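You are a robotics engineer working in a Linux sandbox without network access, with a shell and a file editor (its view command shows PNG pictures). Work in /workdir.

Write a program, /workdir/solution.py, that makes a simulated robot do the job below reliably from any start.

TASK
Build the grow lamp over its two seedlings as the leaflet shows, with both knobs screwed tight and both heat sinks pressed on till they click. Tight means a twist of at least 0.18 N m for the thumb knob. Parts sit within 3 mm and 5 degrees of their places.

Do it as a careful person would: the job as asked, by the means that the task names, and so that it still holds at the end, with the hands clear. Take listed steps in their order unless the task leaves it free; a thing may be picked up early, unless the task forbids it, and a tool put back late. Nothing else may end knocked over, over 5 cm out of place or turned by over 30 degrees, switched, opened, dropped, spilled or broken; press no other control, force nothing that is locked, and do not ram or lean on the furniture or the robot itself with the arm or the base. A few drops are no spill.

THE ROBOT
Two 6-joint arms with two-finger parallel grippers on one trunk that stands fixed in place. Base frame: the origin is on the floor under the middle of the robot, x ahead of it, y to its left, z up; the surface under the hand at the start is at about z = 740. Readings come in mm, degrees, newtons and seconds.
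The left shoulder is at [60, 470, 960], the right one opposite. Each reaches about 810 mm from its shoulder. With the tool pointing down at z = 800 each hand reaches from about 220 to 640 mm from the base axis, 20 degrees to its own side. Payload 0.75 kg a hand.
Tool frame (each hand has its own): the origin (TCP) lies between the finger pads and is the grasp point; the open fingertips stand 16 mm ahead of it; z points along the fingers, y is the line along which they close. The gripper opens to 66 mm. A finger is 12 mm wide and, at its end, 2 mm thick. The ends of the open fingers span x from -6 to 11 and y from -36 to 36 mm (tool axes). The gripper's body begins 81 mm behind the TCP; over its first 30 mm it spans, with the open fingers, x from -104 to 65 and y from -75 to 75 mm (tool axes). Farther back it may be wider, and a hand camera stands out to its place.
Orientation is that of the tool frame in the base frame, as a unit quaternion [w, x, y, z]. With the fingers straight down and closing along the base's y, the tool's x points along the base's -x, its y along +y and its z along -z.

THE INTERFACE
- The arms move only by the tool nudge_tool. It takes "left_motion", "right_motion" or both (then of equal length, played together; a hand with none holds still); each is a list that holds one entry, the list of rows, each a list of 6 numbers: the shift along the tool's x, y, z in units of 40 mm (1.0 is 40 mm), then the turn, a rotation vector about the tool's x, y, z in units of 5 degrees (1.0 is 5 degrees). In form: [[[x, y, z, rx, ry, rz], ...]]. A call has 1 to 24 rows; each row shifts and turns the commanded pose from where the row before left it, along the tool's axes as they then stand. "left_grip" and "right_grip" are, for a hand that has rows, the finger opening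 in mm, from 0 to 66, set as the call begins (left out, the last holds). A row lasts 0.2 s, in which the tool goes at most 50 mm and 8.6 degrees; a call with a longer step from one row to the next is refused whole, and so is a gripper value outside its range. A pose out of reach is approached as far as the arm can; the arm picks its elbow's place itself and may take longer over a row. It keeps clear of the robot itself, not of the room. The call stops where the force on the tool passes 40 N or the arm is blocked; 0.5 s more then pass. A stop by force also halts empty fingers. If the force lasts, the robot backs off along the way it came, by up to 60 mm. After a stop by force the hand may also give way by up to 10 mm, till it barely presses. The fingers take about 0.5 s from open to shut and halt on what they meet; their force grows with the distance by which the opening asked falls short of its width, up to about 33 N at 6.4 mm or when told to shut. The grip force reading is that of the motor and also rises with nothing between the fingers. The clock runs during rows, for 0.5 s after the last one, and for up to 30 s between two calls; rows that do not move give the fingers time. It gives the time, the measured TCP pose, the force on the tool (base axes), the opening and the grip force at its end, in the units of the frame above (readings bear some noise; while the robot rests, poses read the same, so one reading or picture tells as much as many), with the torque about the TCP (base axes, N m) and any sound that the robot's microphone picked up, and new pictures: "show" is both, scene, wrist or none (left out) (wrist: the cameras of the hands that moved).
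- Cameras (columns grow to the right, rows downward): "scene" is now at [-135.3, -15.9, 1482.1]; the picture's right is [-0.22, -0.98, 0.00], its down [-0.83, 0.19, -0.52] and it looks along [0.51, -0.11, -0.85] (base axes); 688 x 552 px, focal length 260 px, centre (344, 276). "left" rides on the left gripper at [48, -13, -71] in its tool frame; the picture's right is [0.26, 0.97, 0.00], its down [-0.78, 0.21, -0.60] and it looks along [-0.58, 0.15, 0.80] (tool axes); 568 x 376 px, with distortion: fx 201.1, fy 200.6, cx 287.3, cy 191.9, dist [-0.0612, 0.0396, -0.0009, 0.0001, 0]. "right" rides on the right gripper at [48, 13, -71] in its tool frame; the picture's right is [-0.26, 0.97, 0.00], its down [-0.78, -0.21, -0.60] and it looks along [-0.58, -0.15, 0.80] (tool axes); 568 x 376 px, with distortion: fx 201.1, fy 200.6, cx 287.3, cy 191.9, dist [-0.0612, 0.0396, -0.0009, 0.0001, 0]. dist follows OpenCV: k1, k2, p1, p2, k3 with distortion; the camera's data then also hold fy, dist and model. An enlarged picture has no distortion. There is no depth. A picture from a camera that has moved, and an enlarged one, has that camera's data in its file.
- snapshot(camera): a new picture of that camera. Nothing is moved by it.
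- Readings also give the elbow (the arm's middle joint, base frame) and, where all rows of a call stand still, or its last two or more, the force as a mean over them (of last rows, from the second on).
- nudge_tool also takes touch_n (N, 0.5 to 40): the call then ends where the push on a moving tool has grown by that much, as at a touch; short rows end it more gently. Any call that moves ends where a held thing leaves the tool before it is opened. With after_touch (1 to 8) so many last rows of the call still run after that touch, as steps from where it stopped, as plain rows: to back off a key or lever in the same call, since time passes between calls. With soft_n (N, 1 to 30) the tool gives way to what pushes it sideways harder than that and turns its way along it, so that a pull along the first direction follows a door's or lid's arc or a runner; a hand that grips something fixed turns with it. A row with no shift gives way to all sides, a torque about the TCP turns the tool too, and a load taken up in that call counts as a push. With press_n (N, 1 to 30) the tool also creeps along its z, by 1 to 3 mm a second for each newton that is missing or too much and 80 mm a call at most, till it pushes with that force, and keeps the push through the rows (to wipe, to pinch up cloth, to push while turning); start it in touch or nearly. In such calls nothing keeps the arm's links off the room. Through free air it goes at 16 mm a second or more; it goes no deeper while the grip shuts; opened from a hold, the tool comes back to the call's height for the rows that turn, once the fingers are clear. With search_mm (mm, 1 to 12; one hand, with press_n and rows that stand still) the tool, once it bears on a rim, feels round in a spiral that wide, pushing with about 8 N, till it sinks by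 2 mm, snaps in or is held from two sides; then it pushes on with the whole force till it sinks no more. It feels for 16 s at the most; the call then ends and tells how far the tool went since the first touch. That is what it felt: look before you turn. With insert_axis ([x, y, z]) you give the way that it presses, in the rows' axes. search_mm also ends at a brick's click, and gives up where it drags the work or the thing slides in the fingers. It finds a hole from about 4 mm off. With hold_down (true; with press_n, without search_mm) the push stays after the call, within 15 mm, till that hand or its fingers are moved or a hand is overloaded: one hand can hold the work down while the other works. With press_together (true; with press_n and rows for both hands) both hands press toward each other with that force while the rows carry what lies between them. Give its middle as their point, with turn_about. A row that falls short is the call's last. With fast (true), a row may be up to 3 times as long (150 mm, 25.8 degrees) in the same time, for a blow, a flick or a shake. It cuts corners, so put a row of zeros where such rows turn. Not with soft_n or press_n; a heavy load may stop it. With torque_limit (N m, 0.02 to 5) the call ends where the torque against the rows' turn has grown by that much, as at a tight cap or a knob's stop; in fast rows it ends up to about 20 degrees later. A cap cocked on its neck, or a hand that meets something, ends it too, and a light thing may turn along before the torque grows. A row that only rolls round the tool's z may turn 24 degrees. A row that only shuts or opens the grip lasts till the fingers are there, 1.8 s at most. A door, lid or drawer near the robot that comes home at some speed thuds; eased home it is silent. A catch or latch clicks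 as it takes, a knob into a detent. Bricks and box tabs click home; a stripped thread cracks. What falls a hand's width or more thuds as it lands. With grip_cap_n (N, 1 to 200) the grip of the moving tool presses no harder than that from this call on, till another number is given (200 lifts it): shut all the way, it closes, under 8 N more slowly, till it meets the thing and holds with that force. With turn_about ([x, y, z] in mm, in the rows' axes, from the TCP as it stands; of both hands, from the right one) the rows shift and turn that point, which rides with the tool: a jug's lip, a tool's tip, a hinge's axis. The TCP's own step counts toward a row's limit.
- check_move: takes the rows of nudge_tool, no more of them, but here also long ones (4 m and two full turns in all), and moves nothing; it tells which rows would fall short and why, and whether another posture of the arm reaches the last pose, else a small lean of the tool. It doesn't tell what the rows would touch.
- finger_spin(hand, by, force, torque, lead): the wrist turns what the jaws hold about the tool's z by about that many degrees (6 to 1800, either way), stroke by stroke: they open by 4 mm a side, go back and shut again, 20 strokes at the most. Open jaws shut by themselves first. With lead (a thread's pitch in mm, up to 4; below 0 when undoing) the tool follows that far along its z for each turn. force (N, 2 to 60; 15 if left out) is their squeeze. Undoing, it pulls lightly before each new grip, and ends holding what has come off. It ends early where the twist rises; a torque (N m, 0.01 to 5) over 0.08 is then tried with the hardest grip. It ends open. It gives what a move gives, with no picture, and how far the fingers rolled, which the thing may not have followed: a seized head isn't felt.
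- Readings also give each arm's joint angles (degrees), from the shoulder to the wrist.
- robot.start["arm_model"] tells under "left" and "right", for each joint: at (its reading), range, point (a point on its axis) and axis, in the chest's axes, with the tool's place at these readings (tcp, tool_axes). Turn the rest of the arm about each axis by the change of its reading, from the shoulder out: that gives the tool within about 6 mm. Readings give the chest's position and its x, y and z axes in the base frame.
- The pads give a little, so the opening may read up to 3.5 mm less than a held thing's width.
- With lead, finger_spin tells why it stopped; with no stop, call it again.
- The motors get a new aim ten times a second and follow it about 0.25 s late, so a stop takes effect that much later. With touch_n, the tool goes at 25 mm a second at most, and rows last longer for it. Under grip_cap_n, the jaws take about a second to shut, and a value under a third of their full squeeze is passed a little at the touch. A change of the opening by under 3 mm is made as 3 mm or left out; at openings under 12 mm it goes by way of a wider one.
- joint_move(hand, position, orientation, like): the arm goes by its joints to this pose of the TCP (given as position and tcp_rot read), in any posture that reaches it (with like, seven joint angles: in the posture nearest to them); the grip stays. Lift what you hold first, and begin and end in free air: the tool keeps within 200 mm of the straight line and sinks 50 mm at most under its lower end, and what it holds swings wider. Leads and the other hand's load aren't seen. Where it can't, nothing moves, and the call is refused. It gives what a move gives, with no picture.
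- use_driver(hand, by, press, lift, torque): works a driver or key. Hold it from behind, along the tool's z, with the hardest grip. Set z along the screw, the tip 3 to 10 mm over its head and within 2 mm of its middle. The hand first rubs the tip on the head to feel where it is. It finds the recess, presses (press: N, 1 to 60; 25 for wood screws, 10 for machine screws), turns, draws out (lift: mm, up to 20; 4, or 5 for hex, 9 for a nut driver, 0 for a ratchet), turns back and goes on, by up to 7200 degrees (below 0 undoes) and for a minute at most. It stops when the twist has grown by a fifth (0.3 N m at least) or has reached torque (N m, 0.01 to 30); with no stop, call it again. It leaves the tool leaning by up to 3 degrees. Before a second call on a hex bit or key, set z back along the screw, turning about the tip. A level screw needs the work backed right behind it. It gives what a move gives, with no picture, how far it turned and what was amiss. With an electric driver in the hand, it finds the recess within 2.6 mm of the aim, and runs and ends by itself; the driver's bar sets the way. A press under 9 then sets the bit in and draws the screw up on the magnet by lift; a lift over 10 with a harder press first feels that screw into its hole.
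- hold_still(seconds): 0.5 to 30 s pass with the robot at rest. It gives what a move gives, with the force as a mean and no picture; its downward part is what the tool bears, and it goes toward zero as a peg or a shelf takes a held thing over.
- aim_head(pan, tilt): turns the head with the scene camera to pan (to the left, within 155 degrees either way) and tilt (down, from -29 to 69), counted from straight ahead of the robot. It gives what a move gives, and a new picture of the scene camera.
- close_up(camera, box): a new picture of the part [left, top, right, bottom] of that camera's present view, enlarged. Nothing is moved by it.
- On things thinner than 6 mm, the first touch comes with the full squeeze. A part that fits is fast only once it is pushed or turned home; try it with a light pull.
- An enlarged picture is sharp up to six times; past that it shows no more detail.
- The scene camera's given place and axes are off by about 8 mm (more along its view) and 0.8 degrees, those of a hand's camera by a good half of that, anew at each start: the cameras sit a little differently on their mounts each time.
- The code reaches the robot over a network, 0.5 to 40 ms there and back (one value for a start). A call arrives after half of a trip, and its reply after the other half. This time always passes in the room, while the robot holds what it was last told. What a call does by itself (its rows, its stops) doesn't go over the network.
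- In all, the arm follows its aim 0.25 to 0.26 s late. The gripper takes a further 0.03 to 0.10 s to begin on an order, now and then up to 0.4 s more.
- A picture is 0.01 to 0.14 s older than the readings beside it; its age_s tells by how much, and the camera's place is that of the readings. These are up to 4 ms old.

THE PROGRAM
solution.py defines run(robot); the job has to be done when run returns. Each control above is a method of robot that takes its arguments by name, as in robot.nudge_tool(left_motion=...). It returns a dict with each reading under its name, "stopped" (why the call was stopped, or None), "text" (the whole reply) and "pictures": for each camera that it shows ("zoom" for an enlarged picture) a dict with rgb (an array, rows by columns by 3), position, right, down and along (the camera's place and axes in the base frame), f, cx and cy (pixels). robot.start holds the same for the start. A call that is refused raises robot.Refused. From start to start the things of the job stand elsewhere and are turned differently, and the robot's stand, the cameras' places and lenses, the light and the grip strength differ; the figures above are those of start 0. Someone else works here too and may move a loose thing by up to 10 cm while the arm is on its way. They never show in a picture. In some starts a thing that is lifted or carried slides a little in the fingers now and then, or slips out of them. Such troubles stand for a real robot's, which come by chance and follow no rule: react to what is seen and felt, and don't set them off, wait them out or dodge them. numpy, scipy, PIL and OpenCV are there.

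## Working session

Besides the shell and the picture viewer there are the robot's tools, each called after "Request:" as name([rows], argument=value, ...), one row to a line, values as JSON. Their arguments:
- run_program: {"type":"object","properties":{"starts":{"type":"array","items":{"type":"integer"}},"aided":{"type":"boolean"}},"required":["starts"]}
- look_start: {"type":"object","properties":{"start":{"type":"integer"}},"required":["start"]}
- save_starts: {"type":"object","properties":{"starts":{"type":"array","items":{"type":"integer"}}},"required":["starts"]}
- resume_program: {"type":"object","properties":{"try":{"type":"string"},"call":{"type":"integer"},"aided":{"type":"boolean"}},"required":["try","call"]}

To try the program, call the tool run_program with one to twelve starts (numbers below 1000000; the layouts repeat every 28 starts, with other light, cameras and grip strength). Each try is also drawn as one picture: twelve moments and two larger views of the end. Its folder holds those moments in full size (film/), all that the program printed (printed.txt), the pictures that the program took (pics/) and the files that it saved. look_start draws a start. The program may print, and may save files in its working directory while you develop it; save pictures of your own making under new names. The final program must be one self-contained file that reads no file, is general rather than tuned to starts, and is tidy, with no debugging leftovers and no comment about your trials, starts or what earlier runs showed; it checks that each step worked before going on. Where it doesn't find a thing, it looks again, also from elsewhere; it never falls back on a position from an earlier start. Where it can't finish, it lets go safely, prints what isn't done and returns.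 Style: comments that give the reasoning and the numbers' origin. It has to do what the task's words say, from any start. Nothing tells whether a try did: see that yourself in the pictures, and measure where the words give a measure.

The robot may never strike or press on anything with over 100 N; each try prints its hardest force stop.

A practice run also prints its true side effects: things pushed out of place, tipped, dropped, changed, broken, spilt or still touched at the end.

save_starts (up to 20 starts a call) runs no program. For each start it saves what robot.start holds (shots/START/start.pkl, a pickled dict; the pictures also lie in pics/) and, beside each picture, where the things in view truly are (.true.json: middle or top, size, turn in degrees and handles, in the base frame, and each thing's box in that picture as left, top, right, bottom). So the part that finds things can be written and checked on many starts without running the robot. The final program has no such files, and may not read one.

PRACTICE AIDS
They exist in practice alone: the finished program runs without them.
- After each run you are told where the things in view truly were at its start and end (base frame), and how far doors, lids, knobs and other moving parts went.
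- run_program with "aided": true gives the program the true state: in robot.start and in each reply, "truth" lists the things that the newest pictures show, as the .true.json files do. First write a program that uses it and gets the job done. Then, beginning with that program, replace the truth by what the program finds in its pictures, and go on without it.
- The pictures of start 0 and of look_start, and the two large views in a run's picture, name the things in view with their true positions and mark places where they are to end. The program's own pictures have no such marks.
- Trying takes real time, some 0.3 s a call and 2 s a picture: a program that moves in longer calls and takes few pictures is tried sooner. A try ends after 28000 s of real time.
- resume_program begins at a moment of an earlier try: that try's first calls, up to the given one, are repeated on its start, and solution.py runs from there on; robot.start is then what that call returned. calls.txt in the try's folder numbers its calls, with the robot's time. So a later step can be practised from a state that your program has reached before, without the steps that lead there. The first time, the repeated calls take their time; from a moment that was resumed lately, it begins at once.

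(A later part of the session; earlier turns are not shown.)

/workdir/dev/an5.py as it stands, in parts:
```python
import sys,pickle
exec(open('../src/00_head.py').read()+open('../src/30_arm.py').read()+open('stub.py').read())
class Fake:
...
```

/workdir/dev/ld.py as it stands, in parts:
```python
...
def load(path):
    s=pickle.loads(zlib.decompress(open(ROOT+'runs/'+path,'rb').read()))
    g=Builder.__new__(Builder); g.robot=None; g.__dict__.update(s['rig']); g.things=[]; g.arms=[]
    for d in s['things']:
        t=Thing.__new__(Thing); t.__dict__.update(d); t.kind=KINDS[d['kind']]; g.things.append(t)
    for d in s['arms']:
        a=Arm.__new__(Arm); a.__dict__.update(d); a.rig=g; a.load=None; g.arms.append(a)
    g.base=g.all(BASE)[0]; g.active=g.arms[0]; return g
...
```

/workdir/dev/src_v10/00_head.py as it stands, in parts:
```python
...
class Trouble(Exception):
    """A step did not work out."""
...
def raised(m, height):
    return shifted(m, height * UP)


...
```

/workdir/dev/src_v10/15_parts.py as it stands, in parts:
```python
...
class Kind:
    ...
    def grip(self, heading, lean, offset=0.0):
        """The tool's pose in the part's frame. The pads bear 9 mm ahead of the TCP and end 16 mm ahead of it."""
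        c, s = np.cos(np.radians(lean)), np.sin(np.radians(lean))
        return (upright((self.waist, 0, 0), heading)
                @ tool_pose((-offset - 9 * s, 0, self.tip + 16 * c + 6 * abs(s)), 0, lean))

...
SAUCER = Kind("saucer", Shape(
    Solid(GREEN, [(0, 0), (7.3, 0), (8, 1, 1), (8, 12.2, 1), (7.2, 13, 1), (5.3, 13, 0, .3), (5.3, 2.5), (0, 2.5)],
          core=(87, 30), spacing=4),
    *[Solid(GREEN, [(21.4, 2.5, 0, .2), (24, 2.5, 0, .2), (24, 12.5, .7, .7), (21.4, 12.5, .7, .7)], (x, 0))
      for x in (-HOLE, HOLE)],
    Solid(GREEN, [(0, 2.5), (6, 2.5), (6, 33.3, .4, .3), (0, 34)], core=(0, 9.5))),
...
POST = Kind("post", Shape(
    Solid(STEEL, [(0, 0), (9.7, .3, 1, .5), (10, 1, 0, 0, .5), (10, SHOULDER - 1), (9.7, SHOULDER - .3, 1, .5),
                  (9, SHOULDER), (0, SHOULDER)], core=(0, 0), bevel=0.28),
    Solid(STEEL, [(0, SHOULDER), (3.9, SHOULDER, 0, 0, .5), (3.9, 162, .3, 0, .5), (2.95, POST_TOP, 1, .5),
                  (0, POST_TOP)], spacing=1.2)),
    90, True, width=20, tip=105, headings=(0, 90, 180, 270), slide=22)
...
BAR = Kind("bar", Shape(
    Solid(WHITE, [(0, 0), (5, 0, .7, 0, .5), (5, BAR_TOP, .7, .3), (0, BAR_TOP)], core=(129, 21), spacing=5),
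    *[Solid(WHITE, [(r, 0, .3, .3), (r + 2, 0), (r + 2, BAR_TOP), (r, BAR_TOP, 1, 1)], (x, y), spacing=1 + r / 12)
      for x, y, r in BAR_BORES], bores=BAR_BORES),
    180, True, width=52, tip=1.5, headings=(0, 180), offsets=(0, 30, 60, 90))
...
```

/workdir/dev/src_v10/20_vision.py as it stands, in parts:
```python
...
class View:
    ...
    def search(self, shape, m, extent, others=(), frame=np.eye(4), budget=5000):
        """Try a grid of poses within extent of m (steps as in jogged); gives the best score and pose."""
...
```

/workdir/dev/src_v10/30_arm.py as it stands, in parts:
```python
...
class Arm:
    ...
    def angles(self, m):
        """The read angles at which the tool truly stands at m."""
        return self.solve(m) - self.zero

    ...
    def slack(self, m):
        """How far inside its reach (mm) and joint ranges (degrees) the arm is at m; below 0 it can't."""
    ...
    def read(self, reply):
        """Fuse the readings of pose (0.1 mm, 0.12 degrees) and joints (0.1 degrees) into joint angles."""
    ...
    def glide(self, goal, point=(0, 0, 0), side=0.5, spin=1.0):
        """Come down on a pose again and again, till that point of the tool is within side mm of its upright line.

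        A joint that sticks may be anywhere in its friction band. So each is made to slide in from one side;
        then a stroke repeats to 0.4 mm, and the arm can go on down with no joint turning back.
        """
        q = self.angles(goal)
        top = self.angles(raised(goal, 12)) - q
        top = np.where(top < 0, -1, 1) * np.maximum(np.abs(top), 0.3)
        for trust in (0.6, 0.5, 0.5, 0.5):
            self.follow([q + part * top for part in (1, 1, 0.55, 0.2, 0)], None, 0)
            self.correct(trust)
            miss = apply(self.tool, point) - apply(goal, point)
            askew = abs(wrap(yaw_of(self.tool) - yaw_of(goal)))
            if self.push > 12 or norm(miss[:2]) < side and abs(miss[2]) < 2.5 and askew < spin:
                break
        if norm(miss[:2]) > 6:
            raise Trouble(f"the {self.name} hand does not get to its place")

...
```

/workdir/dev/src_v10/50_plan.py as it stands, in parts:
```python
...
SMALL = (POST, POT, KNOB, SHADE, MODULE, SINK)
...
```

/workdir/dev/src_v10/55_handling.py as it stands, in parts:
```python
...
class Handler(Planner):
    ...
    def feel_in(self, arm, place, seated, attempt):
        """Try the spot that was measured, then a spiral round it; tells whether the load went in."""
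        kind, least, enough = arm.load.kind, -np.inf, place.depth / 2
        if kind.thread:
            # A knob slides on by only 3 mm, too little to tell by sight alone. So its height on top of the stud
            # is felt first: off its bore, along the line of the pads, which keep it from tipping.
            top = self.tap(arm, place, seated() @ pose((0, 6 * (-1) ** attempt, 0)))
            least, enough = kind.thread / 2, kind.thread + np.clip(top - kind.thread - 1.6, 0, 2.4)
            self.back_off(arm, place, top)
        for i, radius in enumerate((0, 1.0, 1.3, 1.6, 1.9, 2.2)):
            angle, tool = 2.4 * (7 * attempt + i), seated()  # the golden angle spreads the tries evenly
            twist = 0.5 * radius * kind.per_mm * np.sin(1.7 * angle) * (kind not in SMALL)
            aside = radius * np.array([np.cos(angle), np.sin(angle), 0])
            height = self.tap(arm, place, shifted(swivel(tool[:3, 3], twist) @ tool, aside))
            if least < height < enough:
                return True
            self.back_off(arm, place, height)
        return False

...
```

```bash
cd /workdir && grep -v -E "line z|glide|grip \(" runs/035_start43/out.txt | awk '/mount post/{c++} c>=1' | awk '/mount bar/{exit} {print}' | cut -c1-170 | head -130
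```

```text
 152   263 mount post place[460 132 754]
 152   263   plan post[567 222 750] place[460 132 754] -> (0.66,L,(270,0,0),place[460 132 754],(270,0,0))
 152   263   plan post[500 227 750] place[460 132 754] -> (0.68,L,(270,0,0),place[460 132 754],(270,0,0))
 152   263   pick L post[567 222 750] (270,0,0)
 155   276     fit#82 post 0.82 [562.55 216.79 749.27] yaw 85.1 tilt 0.2 d [-5.1  3.5 -0.7 -0.  -0.1 -0.1]
 163   287   put L place[460 132 754] (270,0,0)
 165   290     fit#83 post 0.81 [486.   126.71 822.13] yaw 84.7 tilt 0.7 d [-0.5  0.1  0.5  0.2  0.4  0.5]
 166   290     fit#84 base 0.91 [446.32  15.   740.57] yaw 83.9 tilt 0.4 d [ 0.5  0.9  0.6  0.2  0.1 -0. ]
 176   302     tap L place[459 132 755] [458.3 132.8 871.5] -> -1.02
 176   302   let_go L post
 180   306     fit#85 post 0.84 [456.8  130.93 755.56] yaw 81.9 tilt 0.9 d [-2.   4.4  1.4  1.   0.4 -2. ]
 180   306   sits L post[457 131 756] place[459 132 755] -> True
 180   306     miss [-1.6  2.   0.6] tilt 0.9 yaw -2.0 true None
 180   306 CHECKPOINT 4 call 180
 180   306 mount post place[ 434 -102  755]
 180   306   plan post[500 227 750] place[ 434 -102  755] -> (7.16,L,(270,0,0),spot[360   0 740],(270,0,0))
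 180   306   pick L post[500 227 750] (270,0,0)
 182   310     fit#86 post 0.84 [494.41 221.76 751.25] yaw 91.8 tilt 0.4 d [-5.6  4.8  1.3  0.3 -0.1  6.4]
 182   310   -> False
 182   310   plan post[494 222 751] place[ 434 -102  755] -> (7.22,L,(270,0,0),spot[360   0 740],(270,0,0))
 182   310   pick L post[494 222 751] (270,0,0)
 184   314     fit#87 post 0.86 [495.36 221.09 751.02] yaw 87.0 tilt 0.2 d [-0.7 -0.9 -0.2 -0.2  0.2 -4.8]
 191   324   put L spot[360   0 740] (270,0,0)
 193   328     fit#88 post 0.91 [360.34  -0.34 781.45] yaw 29.2 tilt 1.0 d [ 0.3  1.2 -0.2 -0.8 -0.3 -0.9]
 198   334   let_go L post
 202   338     fit#89 post 0.81 [359.42   0.9  741.79] yaw 29.8 tilt 0.2 d [-0.2  0.9  0.6  0.2 -0.1 -0.1]
 202   338   sits L post[359   1 742] spot[360   0 740] -> True
 202   338     miss [-0.1  1.1  1.8] tilt 0.2 yaw -0.2 true None
 202   338   plan post[359   1 742] place[ 434 -102  755] -> (0.79,R,(0,0,0),place[ 434 -102  755],(0,0,0))
 202   338   pick R post[359   1 742] (0,0,0)
 205   348     fit#90 post 0.87 [358.69   2.05 742.64] yaw 29.9 tilt 0.4 d [-0.1  1.4  0.8  0.3  0.   0. ]
 212   357   put R place[ 434 -102  755] (0,0,0)
 214   362     fit#91 post 0.93 [461.02 -78.05 820.31] yaw 82.9 tilt 0.6 d [-0.2 -1.3 -1.5 -0.6  0.3 -0.7]
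 215   362     fit#92 base 0.83 [445.9   14.52 740.82] yaw 83.8 tilt 0.4 d [-0.4  0.6  0.5 -0.   0.1 -0.1]
 221   370     tap R place[ 433 -103  756] [ 433.6 -102.5  874. ] -> 20.32
 223   371     fit#93 post 0.92 [ 432.02 -102.9   789.39] yaw 82.7 tilt 0.8 d [ 0.   0.  -0.1 -0.3 -0.9 -0.8]
 228   377     tap R place[ 433 -103  756] [ 432.8 -102.   874.1] -> 20.29
 230   379     fit#94 post 0.94 [ 433.12 -103.07  788.95] yaw 82.6 tilt 0.9 d [-0.   0.  -0.  -0.1 -0.8 -0.7]
 237   388     tap R place[ 433 -103  756] [ 433.6 -104.1  874.2] -> 19.92
 239   390     fit#95 post 0.95 [ 431.84 -103.12  789.14] yaw 83.4 tilt 0.5 d [-0.2  0.1 -0.1  0.1 -0.4 -0.5]
 243   394     tap R place[ 433 -103  756] [ 434.3 -101.8  874.3] -> 21.62
 245   396     fit#96 post 0.95 [ 435.05 -101.67  789.7 ] yaw 83.5 tilt 1.0 d [-0.   0.   0.1 -0.3 -0.9  0.1]
 250   402     tap R place[ 433 -103  756] [ 431.4 -103.5  874.1] -> 19.39
 252   403     fit#97 post 0.94 [ 432.83 -103.11  790.44] yaw 83.5 tilt 0.3 d [ 0.1 -0.1  0.   0.2 -0.9 -0.2]
 258   411     tap R place[ 433 -103  756] [ 435.2 -104.4  874.1] -> 20.71
 260   412     fit#98 post 0.95 [ 432.65 -102.8   790.44] yaw 83.1 tilt 0.4 d [ 0.   0.   0.   0.  -0.3 -0.8]
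 262   416     fit#99 post 0.94 [411.64 -75.75 821.9 ] yaw 84.0 tilt 0.4 d [-0.1  0.1 -0.   0.1  0.1  0.3]
 263   416     fit#100 base 0.80 [445.51  14.84 740.63] yaw 83.9 tilt 0.5 d [ 0.3  0.2 -0.2  0.1 -0.   0.1]
 265   419     fit#101 post 0.89 [486.06 -78.77 822.37] yaw 83.9 tilt 0.5 d [-0.1  0.1  0.   0.2  0.2 -0.3]
 266   419     fit#102 base 0.83 [446.21  14.11 741.  ] yaw 83.8 tilt 0.3 d [-0.6 -0.6  0.5 -0.2  0.1 -0. ]
 266   419     fit#103 base 0.58 [445.78  14.16 739.26] yaw 83.8 tilt 0.4 d [ 0.1  0.4 -1.5  0.1  0.1  0. ]
 275   431     tap R place[ 433 -103  754] [ 433.2 -103.8  872.9] -> 21.08
 277   433     fit#104 post 0.93 [ 432.33 -103.72  787.86] yaw 82.9 tilt 0.6 d [ 0.2 -0.1  0.1 -0.  -0.4 -1.1]
 283   440     tap R place[ 433 -103  754] [ 434.3 -103.3  872.8] -> 21.52
 285   442     fit#105 post 0.92 [ 432.47 -103.94  788.47] yaw 83.1 tilt 1.1 d [-0.   0.   0.  -0.2 -1.1 -0.4]
 291   450     tap R place[ 433 -103  754] [ 432.1 -103.3  872.8] -> 21.10
 293   451     fit#106 post 0.92 [ 432.55 -104.05  787.61] yaw 83.6 tilt 0.8 d [ 0.  -0.   0.1  0.1 -1.   0.4]
 299   459     tap R place[ 433 -103  754] [ 434.  -105.4  872.7] -> 21.01
 301   460     fit#107 post 0.92 [ 431.76 -104.65  787.45] yaw 82.6 tilt 1.2 d [-0.   0.1  0.1 -0.3 -1.2 -0.7]
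 306   467     tap R place[ 433 -103  754] [ 433.8 -102.3  872.6] -> 24.04
 308   468     fit#108 post 0.88 [ 433.93 -100.14  787.64] yaw 84.2 tilt 0.5 d [ 0.1 -0.  -0.9 -0.1 -0.4  0.2]
 313   474     tap R place[ 433 -103  754] [ 431.3 -105.2  873.5] -> 20.17
 315   476     fit#109 post 0.90 [ 433.17 -104.11  788.89] yaw 83.8 tilt 0.4 d [-0.5  0.1  0.8  0.3 -0.6 -0. ]
 317   479     fit#110 post 0.80 [410.26 -76.75 819.87] yaw 84.4 tilt 0.5 d [ 0.5 -0.2 -0.7  0.1  0.5  0.7]
 318   479     fit#111 base 0.76 [446.18  14.89 740.33] yaw 83.8 tilt 0.5 d [ 0.7 -0.3  1.   0.1 -0.  -0. ]
 320   482     fit#112 post 0.92 [ 485.3  -102.93  819.42] yaw 85.4 tilt 0.7 d [-0.4  0.1  0.8  0.1  0.   0.7]
 321   482     fit#113 base 0.75 [446.1   14.01 740.56] yaw 83.9 tilt 0.4 d [-0.8  0.   0.5 -0.2  0.1  0.1]
 321   482     fit#114 base 0.58 [446.17  14.02 740.24] yaw 83.8 tilt 0.5 d [ 0.1  0.1 -0.2 -0.   0.1 -0. ]
 328   492     tap R place[ 433 -103  756] [ 433.5 -104.5  873.8] -> 20.03
 330   493     fit#115 post 0.90 [ 432.92 -103.94  789.36] yaw 83.6 tilt 1.1 d [ 0.3 -0.1  0.1 -0.1 -1.2 -0. ]
 334   498     tap R place[ 433 -103  756] [ 433.5 -105.4  873.7] -> 19.74
 336   500     fit#116 post 0.86 [ 432.07 -104.1   789.53] yaw 83.0 tilt 0.8 d [-0.   0.   0.   0.  -1.  -0.3]
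 340   504     tap R place[ 433 -103  756] [ 434.6 -103.8  873.7] -> 21.49
 342   505     fit#117 post 0.87 [ 433.48 -102.8   789.19] yaw 83.7 tilt 1.4 d [-0.   0.   0.  -0.1 -1.8  0.5]
 346   510     tap R place[ 433 -103  756] [ 431.9 -104.8  873.6] -> 19.47
 348   511     fit#118 post 0.89 [ 432.28 -105.11  789.25] yaw 83.1 tilt 1.7 d [-0.6  0.1 -0.3  0.2 -2.  -0.3]
 354   519     tap R place[ 433 -103  756] [ 434.8 -107.1  873.8] -> 19.76
 356   520     fit#119 post 0.92 [ 432.06 -104.43  789.48] yaw 83.1 tilt 0.7 d [-0.2  0.   0.1 -0.2 -0.6  0. ]
 359   524     tap R place[ 433 -103  756] [ 433.3 -103.8  873.6] -> 22.41
 361   525     fit#120 post 0.89 [ 434.96 -102.67  789.18] yaw 83.5 tilt 0.3 d [-0.   0.  -0.   0.  -0.2  0.1]
 363   528     fit#121 post 0.88 [386.07 -75.23 821.06] yaw 83.7 tilt 0.2 d [-0.2 -0.  -0.1 -0.   0.2  0.1]
 364   528     fit#122 base 0.78 [446.17  15.01 740.47] yaw 83.8 tilt 0.4 d [ 0.9 -0.1 -0.1  0.2 -0.2  0. ]
 366   531     fit#123 post 0.91 [ 484.47 -104.28  819.77] yaw 83.9 tilt 0.3 d [-0.   0.1  0.1  0.2  0.   0.2]
 367   531     fit#124 base 0.71 [446.53  14.04 740.31] yaw 83.9 tilt 0.4 d [-0.8 -0.3  0.1 -0.3  0.1  0. ]
 367   531     fit#125 base 0.55 [446.65  14.11 739.56] yaw 83.8 tilt 0.5 d [ 0.1  0.2 -0.6 -0.1  0.1 -0.1]
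 374   541     tap R place[ 434 -103  755] [ 433.7 -106.1  873. ] -> 20.01
 376   542     fit#126 post 0.91 [ 432.21 -104.42  788.78] yaw 83.3 tilt 1.4 d [ 0.4 -0.1  0.2 -0.2 -1.7  0.1]
 383   551     tap R place[ 434 -103  755] [ 432.9 -105.5  872.7] -> 21.44
 385   553     fit#127 post 0.91 [ 434.39 -104.78  789.29] yaw 83.4 tilt 1.0 d [ 0.1 -0.1  0.1 -0.  -1.1  0.3]
 389   557     tap R place[ 434 -103  755] [ 434.1 -107.4  872.5] -> 20.75
 391   559     fit#128 post 0.88 [ 433.98 -106.49  788.43] yaw 83.9 tilt 1.5 d [ 0.  -0.1  0.  -0.4 -1.1  0.7]
 395   564     tap R place[ 434 -103  755] [ 434.6 -104.8  872.5] -> 23.02
 397   565     fit#129 post 0.85 [ 435.68 -103.03  788.5 ] yaw 83.7 tilt 0.5 d [ 0.1 -0.1  0.   0.1 -0.3  0.2]
 401   570     tap R place[ 434 -103  755] [ 432.1 -106.8  872.4] -> 20.89
 403   571     fit#130 post 0.85 [ 433.36 -105.54  788.93] yaw 83.3 tilt 0.3 d [ 0.6 -0.   0.   0.  -0.7  0.4]
 409   579     tap R place[ 434 -103  755] [ 436.  -106.7  872.4] -> 23.12
 411   581     fit#131 post 0.87 [ 437.82 -106.17  788.89] yaw 83.2 tilt 1.2 d [-0.7  0.2  0.   0.2 -1.1 -0.4]
 411   581     TROUBLE the post does not go in
 411   581   recover
 414   585     put R spot[280 -80 740] (0,0,0)
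 416   590       fit#132 post 0.85 [281.97 -79.91 783.69] yaw 58.6 tilt 0.5 d [ 0.4 -0.2 -0.1  0.2  0.   1. ]
 421   595     let_go R post
 425   599     fit#133 post 0.94 [280.88 -79.06 741.7 ] yaw 58.0 tilt 0.3 d [ 0.1 -1.2  1.2  0.2  0.5 -0.1]
 425   599     survey [ 437.21 -107.09  907.55]
 433   605       stock#4 gone () new () missing ()
 433   605   plan post[281 -79 742] place[ 434 -103  755] -> (0.58,R,(0,0,0),place[ 434 -103  755],(0,0,0))
 433   605   pick R post[281 -79 742] (0,0,0)
 435   610     fit#134 post 0.90 [281.28 -76.91 741.97] yaw 58.1 tilt 0.4 d [ 2.   0.8  0.3  0.2 -0.3  0.1]
 440   618   put R place[ 434 -103  755] (0,0,0)
 442   622     fit#135 post 0.92 [462.36 -80.69 819.62] yaw 82.3 tilt 0.3 d [ 0.4 -1.3 -1.2  0.  -0.1 -1.2]
 443   622     fit#136 base 0.86 [445.95  14.69 740.46] yaw 83.8 tilt 0.3 d [ 0.3  0.5  0.4  0.2 -0.2  0.1]
 450   631     tap R place[ 433 -103  755] [ 433.8 -102.4  876.8] -> 20.40
 452   633     fit#137 post 0.94 [ 433.66 -102.66  789.68] yaw 82.1 tilt 0.5 d [ 0.5 -0.1  0.2 -0.4 -0.7 -1.2]
 460   642     tap R place[ 433 -103  755] [ 433.1 -101.3  876.6] -> -0.60
 460   642   let_go R post
 464   646     fit#138 post 0.88 [ 433.55 -102.41  756.74] yaw 81.7 tilt 0.1 d [-1.4 -0.4  1.7  0.3  0.2 -1. ]
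 464   646   sits R post[ 434 -102  757] place[ 433 -103  755] -> True
 464   646     miss [ 0.2 -0.2  1.3] tilt 0.1 yaw -2.1 true None
 464   646 CHECKPOINT 5 call 464
```

```bash
cd /workdir && cat > dev/taps.py <<'E'
import sys,re,glob,collections
# taps.py kind run...   heights of all taps for each placing of that kind
kind=sys.argv[1]
for run in sys.argv[2:]:
    for d in sorted(glob.glob('/workdir/runs/%s_start*'%run)):
        out=[];cur=None;held=None
        try: L=open(d+'/out.txt').read().split('\n')
        except: continue
        for l in L:
            m=re.search(r' pick (\w) ([a-z /0-9]+)\[.*\] \((.*)\)',l)
            if m: held=m[2]; arm=m[1]; grip=m[3]
            if re.search(r' put \w place',l) and held==kind: cur=[]; out.append((arm+grip.split(',')[1],cur))
            m=re.search(r' tap .*-> (-?[\d.]+)',l)
            if m and held==kind and cur is not None: cur.append(round(float(m[1])))
        print(d.split('/')[-1],' | '.join(a+':'+','.join(map(str,c)) for a,c in out))
E
python3 dev/taps.py post 028 029 030 031 035
```

```text
028_start10 L0:0 | R0:-1
028_start11 L0:21,0 | R0:1
028_start12 
028_start13 L0:6
028_start15 L0:-1 | R0:1
028_start20 L0:-2 | L0:20,20,20,21,20,20,20,20,20,20,23,23,23,23,23,22,22,22,23,23,23,23,23,23
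028_start21 L0:-1 | R0:0
028_start27 L30:-1 | R5:-1
029_start44 L0:0 | L30:-1
029_start45 L0:0 | L45:20,20,-3
029_start46 L0:-1 | R0:21,21,-1
029_start47 L20:-1 | R0:-1
030_start38 L0:-1 | R0:0
030_start50 L0:0 | L25:0
030_start51 L0:-1 | L40:21,1
030_start52 L0:0 | L15:-2
030_start53 L25:24,21,21,22,1 | R0:0
030_start54 L0:-1 | L15:23,23,20,0
030_start58 L0:-1 | R0:-1
030_start59 L0:0 | L15:0
031_start39 L0:-1 | R0:-1
031_start40 L0:-1 | L45:21,18,19,19,21,21 | R15:22,-1
031_start41 L0:0 | R0:0
031_start42 L0:0 | L30:21,0
031_start43 
031_start48 L0:22,-2 | R0:0
031_start49 L0:0 | R0:-1
031_start55 L30:0 | R5:0
031_start56 L0:0 | R0:-1
031_start57 
031_start58 L0:0 | R0:0
031_start60 L0:-1 | L20:23,-1
035_start39 L0:-1 | R0:0
035_start43 L0:-1 | R0:20,20,20,22,19,21,21,22,21,21,24,20,20,20,21,19,20,22,20,21,21,23,21,23 | R0:20,-1
035_start57 L0:0 | L30:2
035_start61 L5:0 | R0:-2
035_start62 L0:0 | L15:22,23,19,22,20,20,2
035_start63 L5:0 | R0:1
035_start64 L0:-1 | R0:0
035_start65 L0: | L0:-11
```

```bash
cd /workdir && cat dev/lg.py | head -30; python3 - <<'E'
import pickle,numpy as np
np.set_printoptions(precision=2,suppress=True,linewidth=200)
exec(open('/workdir/src/00_head.py').read())
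L=pickle.load(open('/workdir/runs/035_start61/log.pkl','rb'))
for n in range(266,293):
    name,k,r,arms=L[n-1]
    if 'right_position' not in r: continue
    q,aim=arms[0]
    rows=k.get('right_motion',[[]])[0]
    print(n,name,len(rows),q,np.array(r['right_position']),'aim before',aim[:3,3],r['right_force'],r['stopped'],[l for l in r['text'].split('\n') if 'reach' in l or 'short' in l])
E
```

```text
import sys,pickle,glob
ROOT='/workdir/'
exec(''.join(open(f).read() for f in sorted(glob.glob(ROOT+'src/*.py'))))
np.set_printoptions(precision=2,suppress=True,linewidth=200)
class Fake:
    def __init__(s,n): s.start=pickle.load(open(ROOT+'shots/%d/start.pkl'%n,'rb'))
g=Rig(Fake(0)); L=pickle.load(open(ROOT+'runs/%s/log.pkl'%sys.argv[1],'rb'))
for n in range(int(sys.argv[2]),int(sys.argv[3])+1):
    name,k,r,st=L[n-1]
    if name!='nudge_tool': print(n,name); continue
    i=0 if 'right_motion' in k else 1; a=g.arms[i]; q,aim=st[i]
    for row in k[a.name+'_motion'][0]: aim=aim@pose(np.array(row[:3])*40,np.array(row[3:])*5)
    qa=a.solve(aim); sp=lambda m:norm(m[:3,3]-HAND*m[:3,2]-a.shoulder)
    print(n,a.name[0],len(k[a.name+'_motion'][0]),'q',q,'aim-q',qa-q,'span %.0f/%.0f'%(sp(a.chain(q)[2]),sp(aim)),'dz %.1f'%(aim-a.chain(q)[2])[2,3],'F',r[a.name+'_force'],r.get('heard') or '',r.get('stopped') or '')
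266 nudge_tool 5 [53.42 41.6  49.6   1.11 62.12 -7.97] [434.9  40.9 959.8] aim before [431.62  39.33 940.1 ] [-6.0, -8.8, -4.6] None []
268 nudge_tool 5 [53.11 41.36 51.66  1.04 60.87 -8.79] [436.1  36.4 950.4] aim before [434.88  41.8  977.39] [3.2, 3.7, 3.9] None []
269 nudge_tool 2 [52.82 41.39 52.47  1.76 60.21 -9.14] [436.5  35.2 945.6] aim before [437.03  36.43 952.67] [2.4, 4.1, 3.2] None []
270 nudge_tool 2 [52.81 41.37 52.98  1.7  59.51 -9.17] [437.   35.3 943.4] aim before [436.81  36.21 948.14] [2.8, 1.6, 3.6] None []
271 nudge_tool 2 [52.83 41.38 53.16  1.7  58.98 -9.17] [437.5  36.2 942.9] aim before [436.78  36.2  944.14] [4.2, 6.9, 7.9] None []
273 nudge_tool 5 [52.76 41.36 50.13  1.7  62.45 -9.29] [437.6  35.5 958.3] aim before [436.75  36.18 940.15] [-2.0, -1.6, -4.9] None []
275 nudge_tool 6 [53.24 49.87 33.75  0.78 76.77 -8.02] [436.8  38.9 952.6] aim before [438.91  36.75 991.88] [13.6, 18.8, 3.5] None []
276 nudge_tool 5 [53.25 48.66 35.79  0.62 75.13 -8.1 ] [437.2  38.6 954.9] aim before [436.87  37.83 979.63] [9.1, 11.2, 0.4] None []
277 nudge_tool 5 [53.24 49.63 34.9   0.83 75.93 -8.09] [436.5  38.7 949. ] aim before [437.54  38.28 983.  ] [12.9, 19.1, 1.7] None []
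278 nudge_tool 2 [53.21 48.6  37.54  0.72 73.71 -8.09] [437.1  38.2 946. ] aim before [437.29  38.46 980.04] [14.4, 18.4, 2.8] None []
279 nudge_tool 2 [53.21 47.94 39.24  0.73 72.54 -8.09] [436.4  37.4 943.8] aim before [437.22  38.24 976.42] [10.4, 15.7, 1.7] None []
280 nudge_tool 2 [53.2  47.45 40.32  0.71 71.53 -8.1 ] [436.7  37.4 943.4] aim before [437.29  38.35 972.41] [12.4, 16.9, 5.1] None []
282 nudge_tool 5 [53.18 47.46 37.29  0.48 74.43 -7.87] [437.1  36.4 959.4] aim before [437.36  38.46 968.41] [10.5, 15.2, 2.0] None []
284 nudge_tool 6 [53.   57.95 20.21  1.1  89.35 -8.8 ] [431.8  29.8 934.9] aim before [438.5   37.17 992.76] [6.2, 8.1, 1.3] None []
285 nudge_tool 5 [52.9  58.48 19.33  1.23 90.06 -8.81] [432.   28.9 933.8] aim before [435.58  31.53 959.11] [6.1, 8.6, 8.0] None []
286 nudge_tool 5 [52.91 59.25 17.17  1.19 91.49 -8.67] [431.8  28.6 936.9] aim before [435.76  31.09 958.22] [-4.5, -7.0, -0.7] None []
287 nudge_tool 5 [53.04 59.48 17.21  0.98 92.02 -8.57] [430.   27.4 933.8] aim before [435.77  31.09 958.22] [5.1, 6.8, 10.1] None []
288 hold_still 0 [53.03 59.49 17.2   0.98 92.01 -8.57] [430.1  27.4 933.8] aim before [435.48  31.3  957.1 ] [4.7, 6.8, 9.9] None []
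289 nudge_tool 0 [53.03 59.44 17.3   0.98 91.95 -8.57] [430.1  27.4 933.8] aim before [435.48  31.3  957.1 ] [5.4, 6.7, 10.5] None []
290 nudge_tool 16 [ 67.83  63.26  41.17   5.02  66.28 -25.48] [278.3 108.2 770.1] aim before [435.48  31.3  957.1 ] [0.6, 1.8, 3.2] None []
291 nudge_tool 1 [ 67.78  63.29  41.31   5.1   66.07 -25.76] [278.6 108.1 769.2] aim before [283.86 122.89 790.1 ] [1.0, 2.5, 2.3] None []
```

```bash
cd /workdir && python3 - <<'E'
def sub(p,a,b):
    s=open(p).read(); assert s.count(a)==1,(p,a,s.count(a)); open(p,'w').write(s.replace(a,b))
sub('src/55_handling.py',"* (kind not in SMALL)","* (kind in (SAUCER, POST, BAR))")
sub('src/30_arm.py','''        q = self.angles(goal)
        top = self.angles(raised(goal, 12)) - q
''','''        if self.slack(goal) < -6:
            raise Trouble(f"the {self.name} hand would have to go beyond its reach")
        q = self.angles(goal)
        top = self.angles(raised(goal, 12)) - q
''')
E
./build.sh
```

```text
(no output)
```

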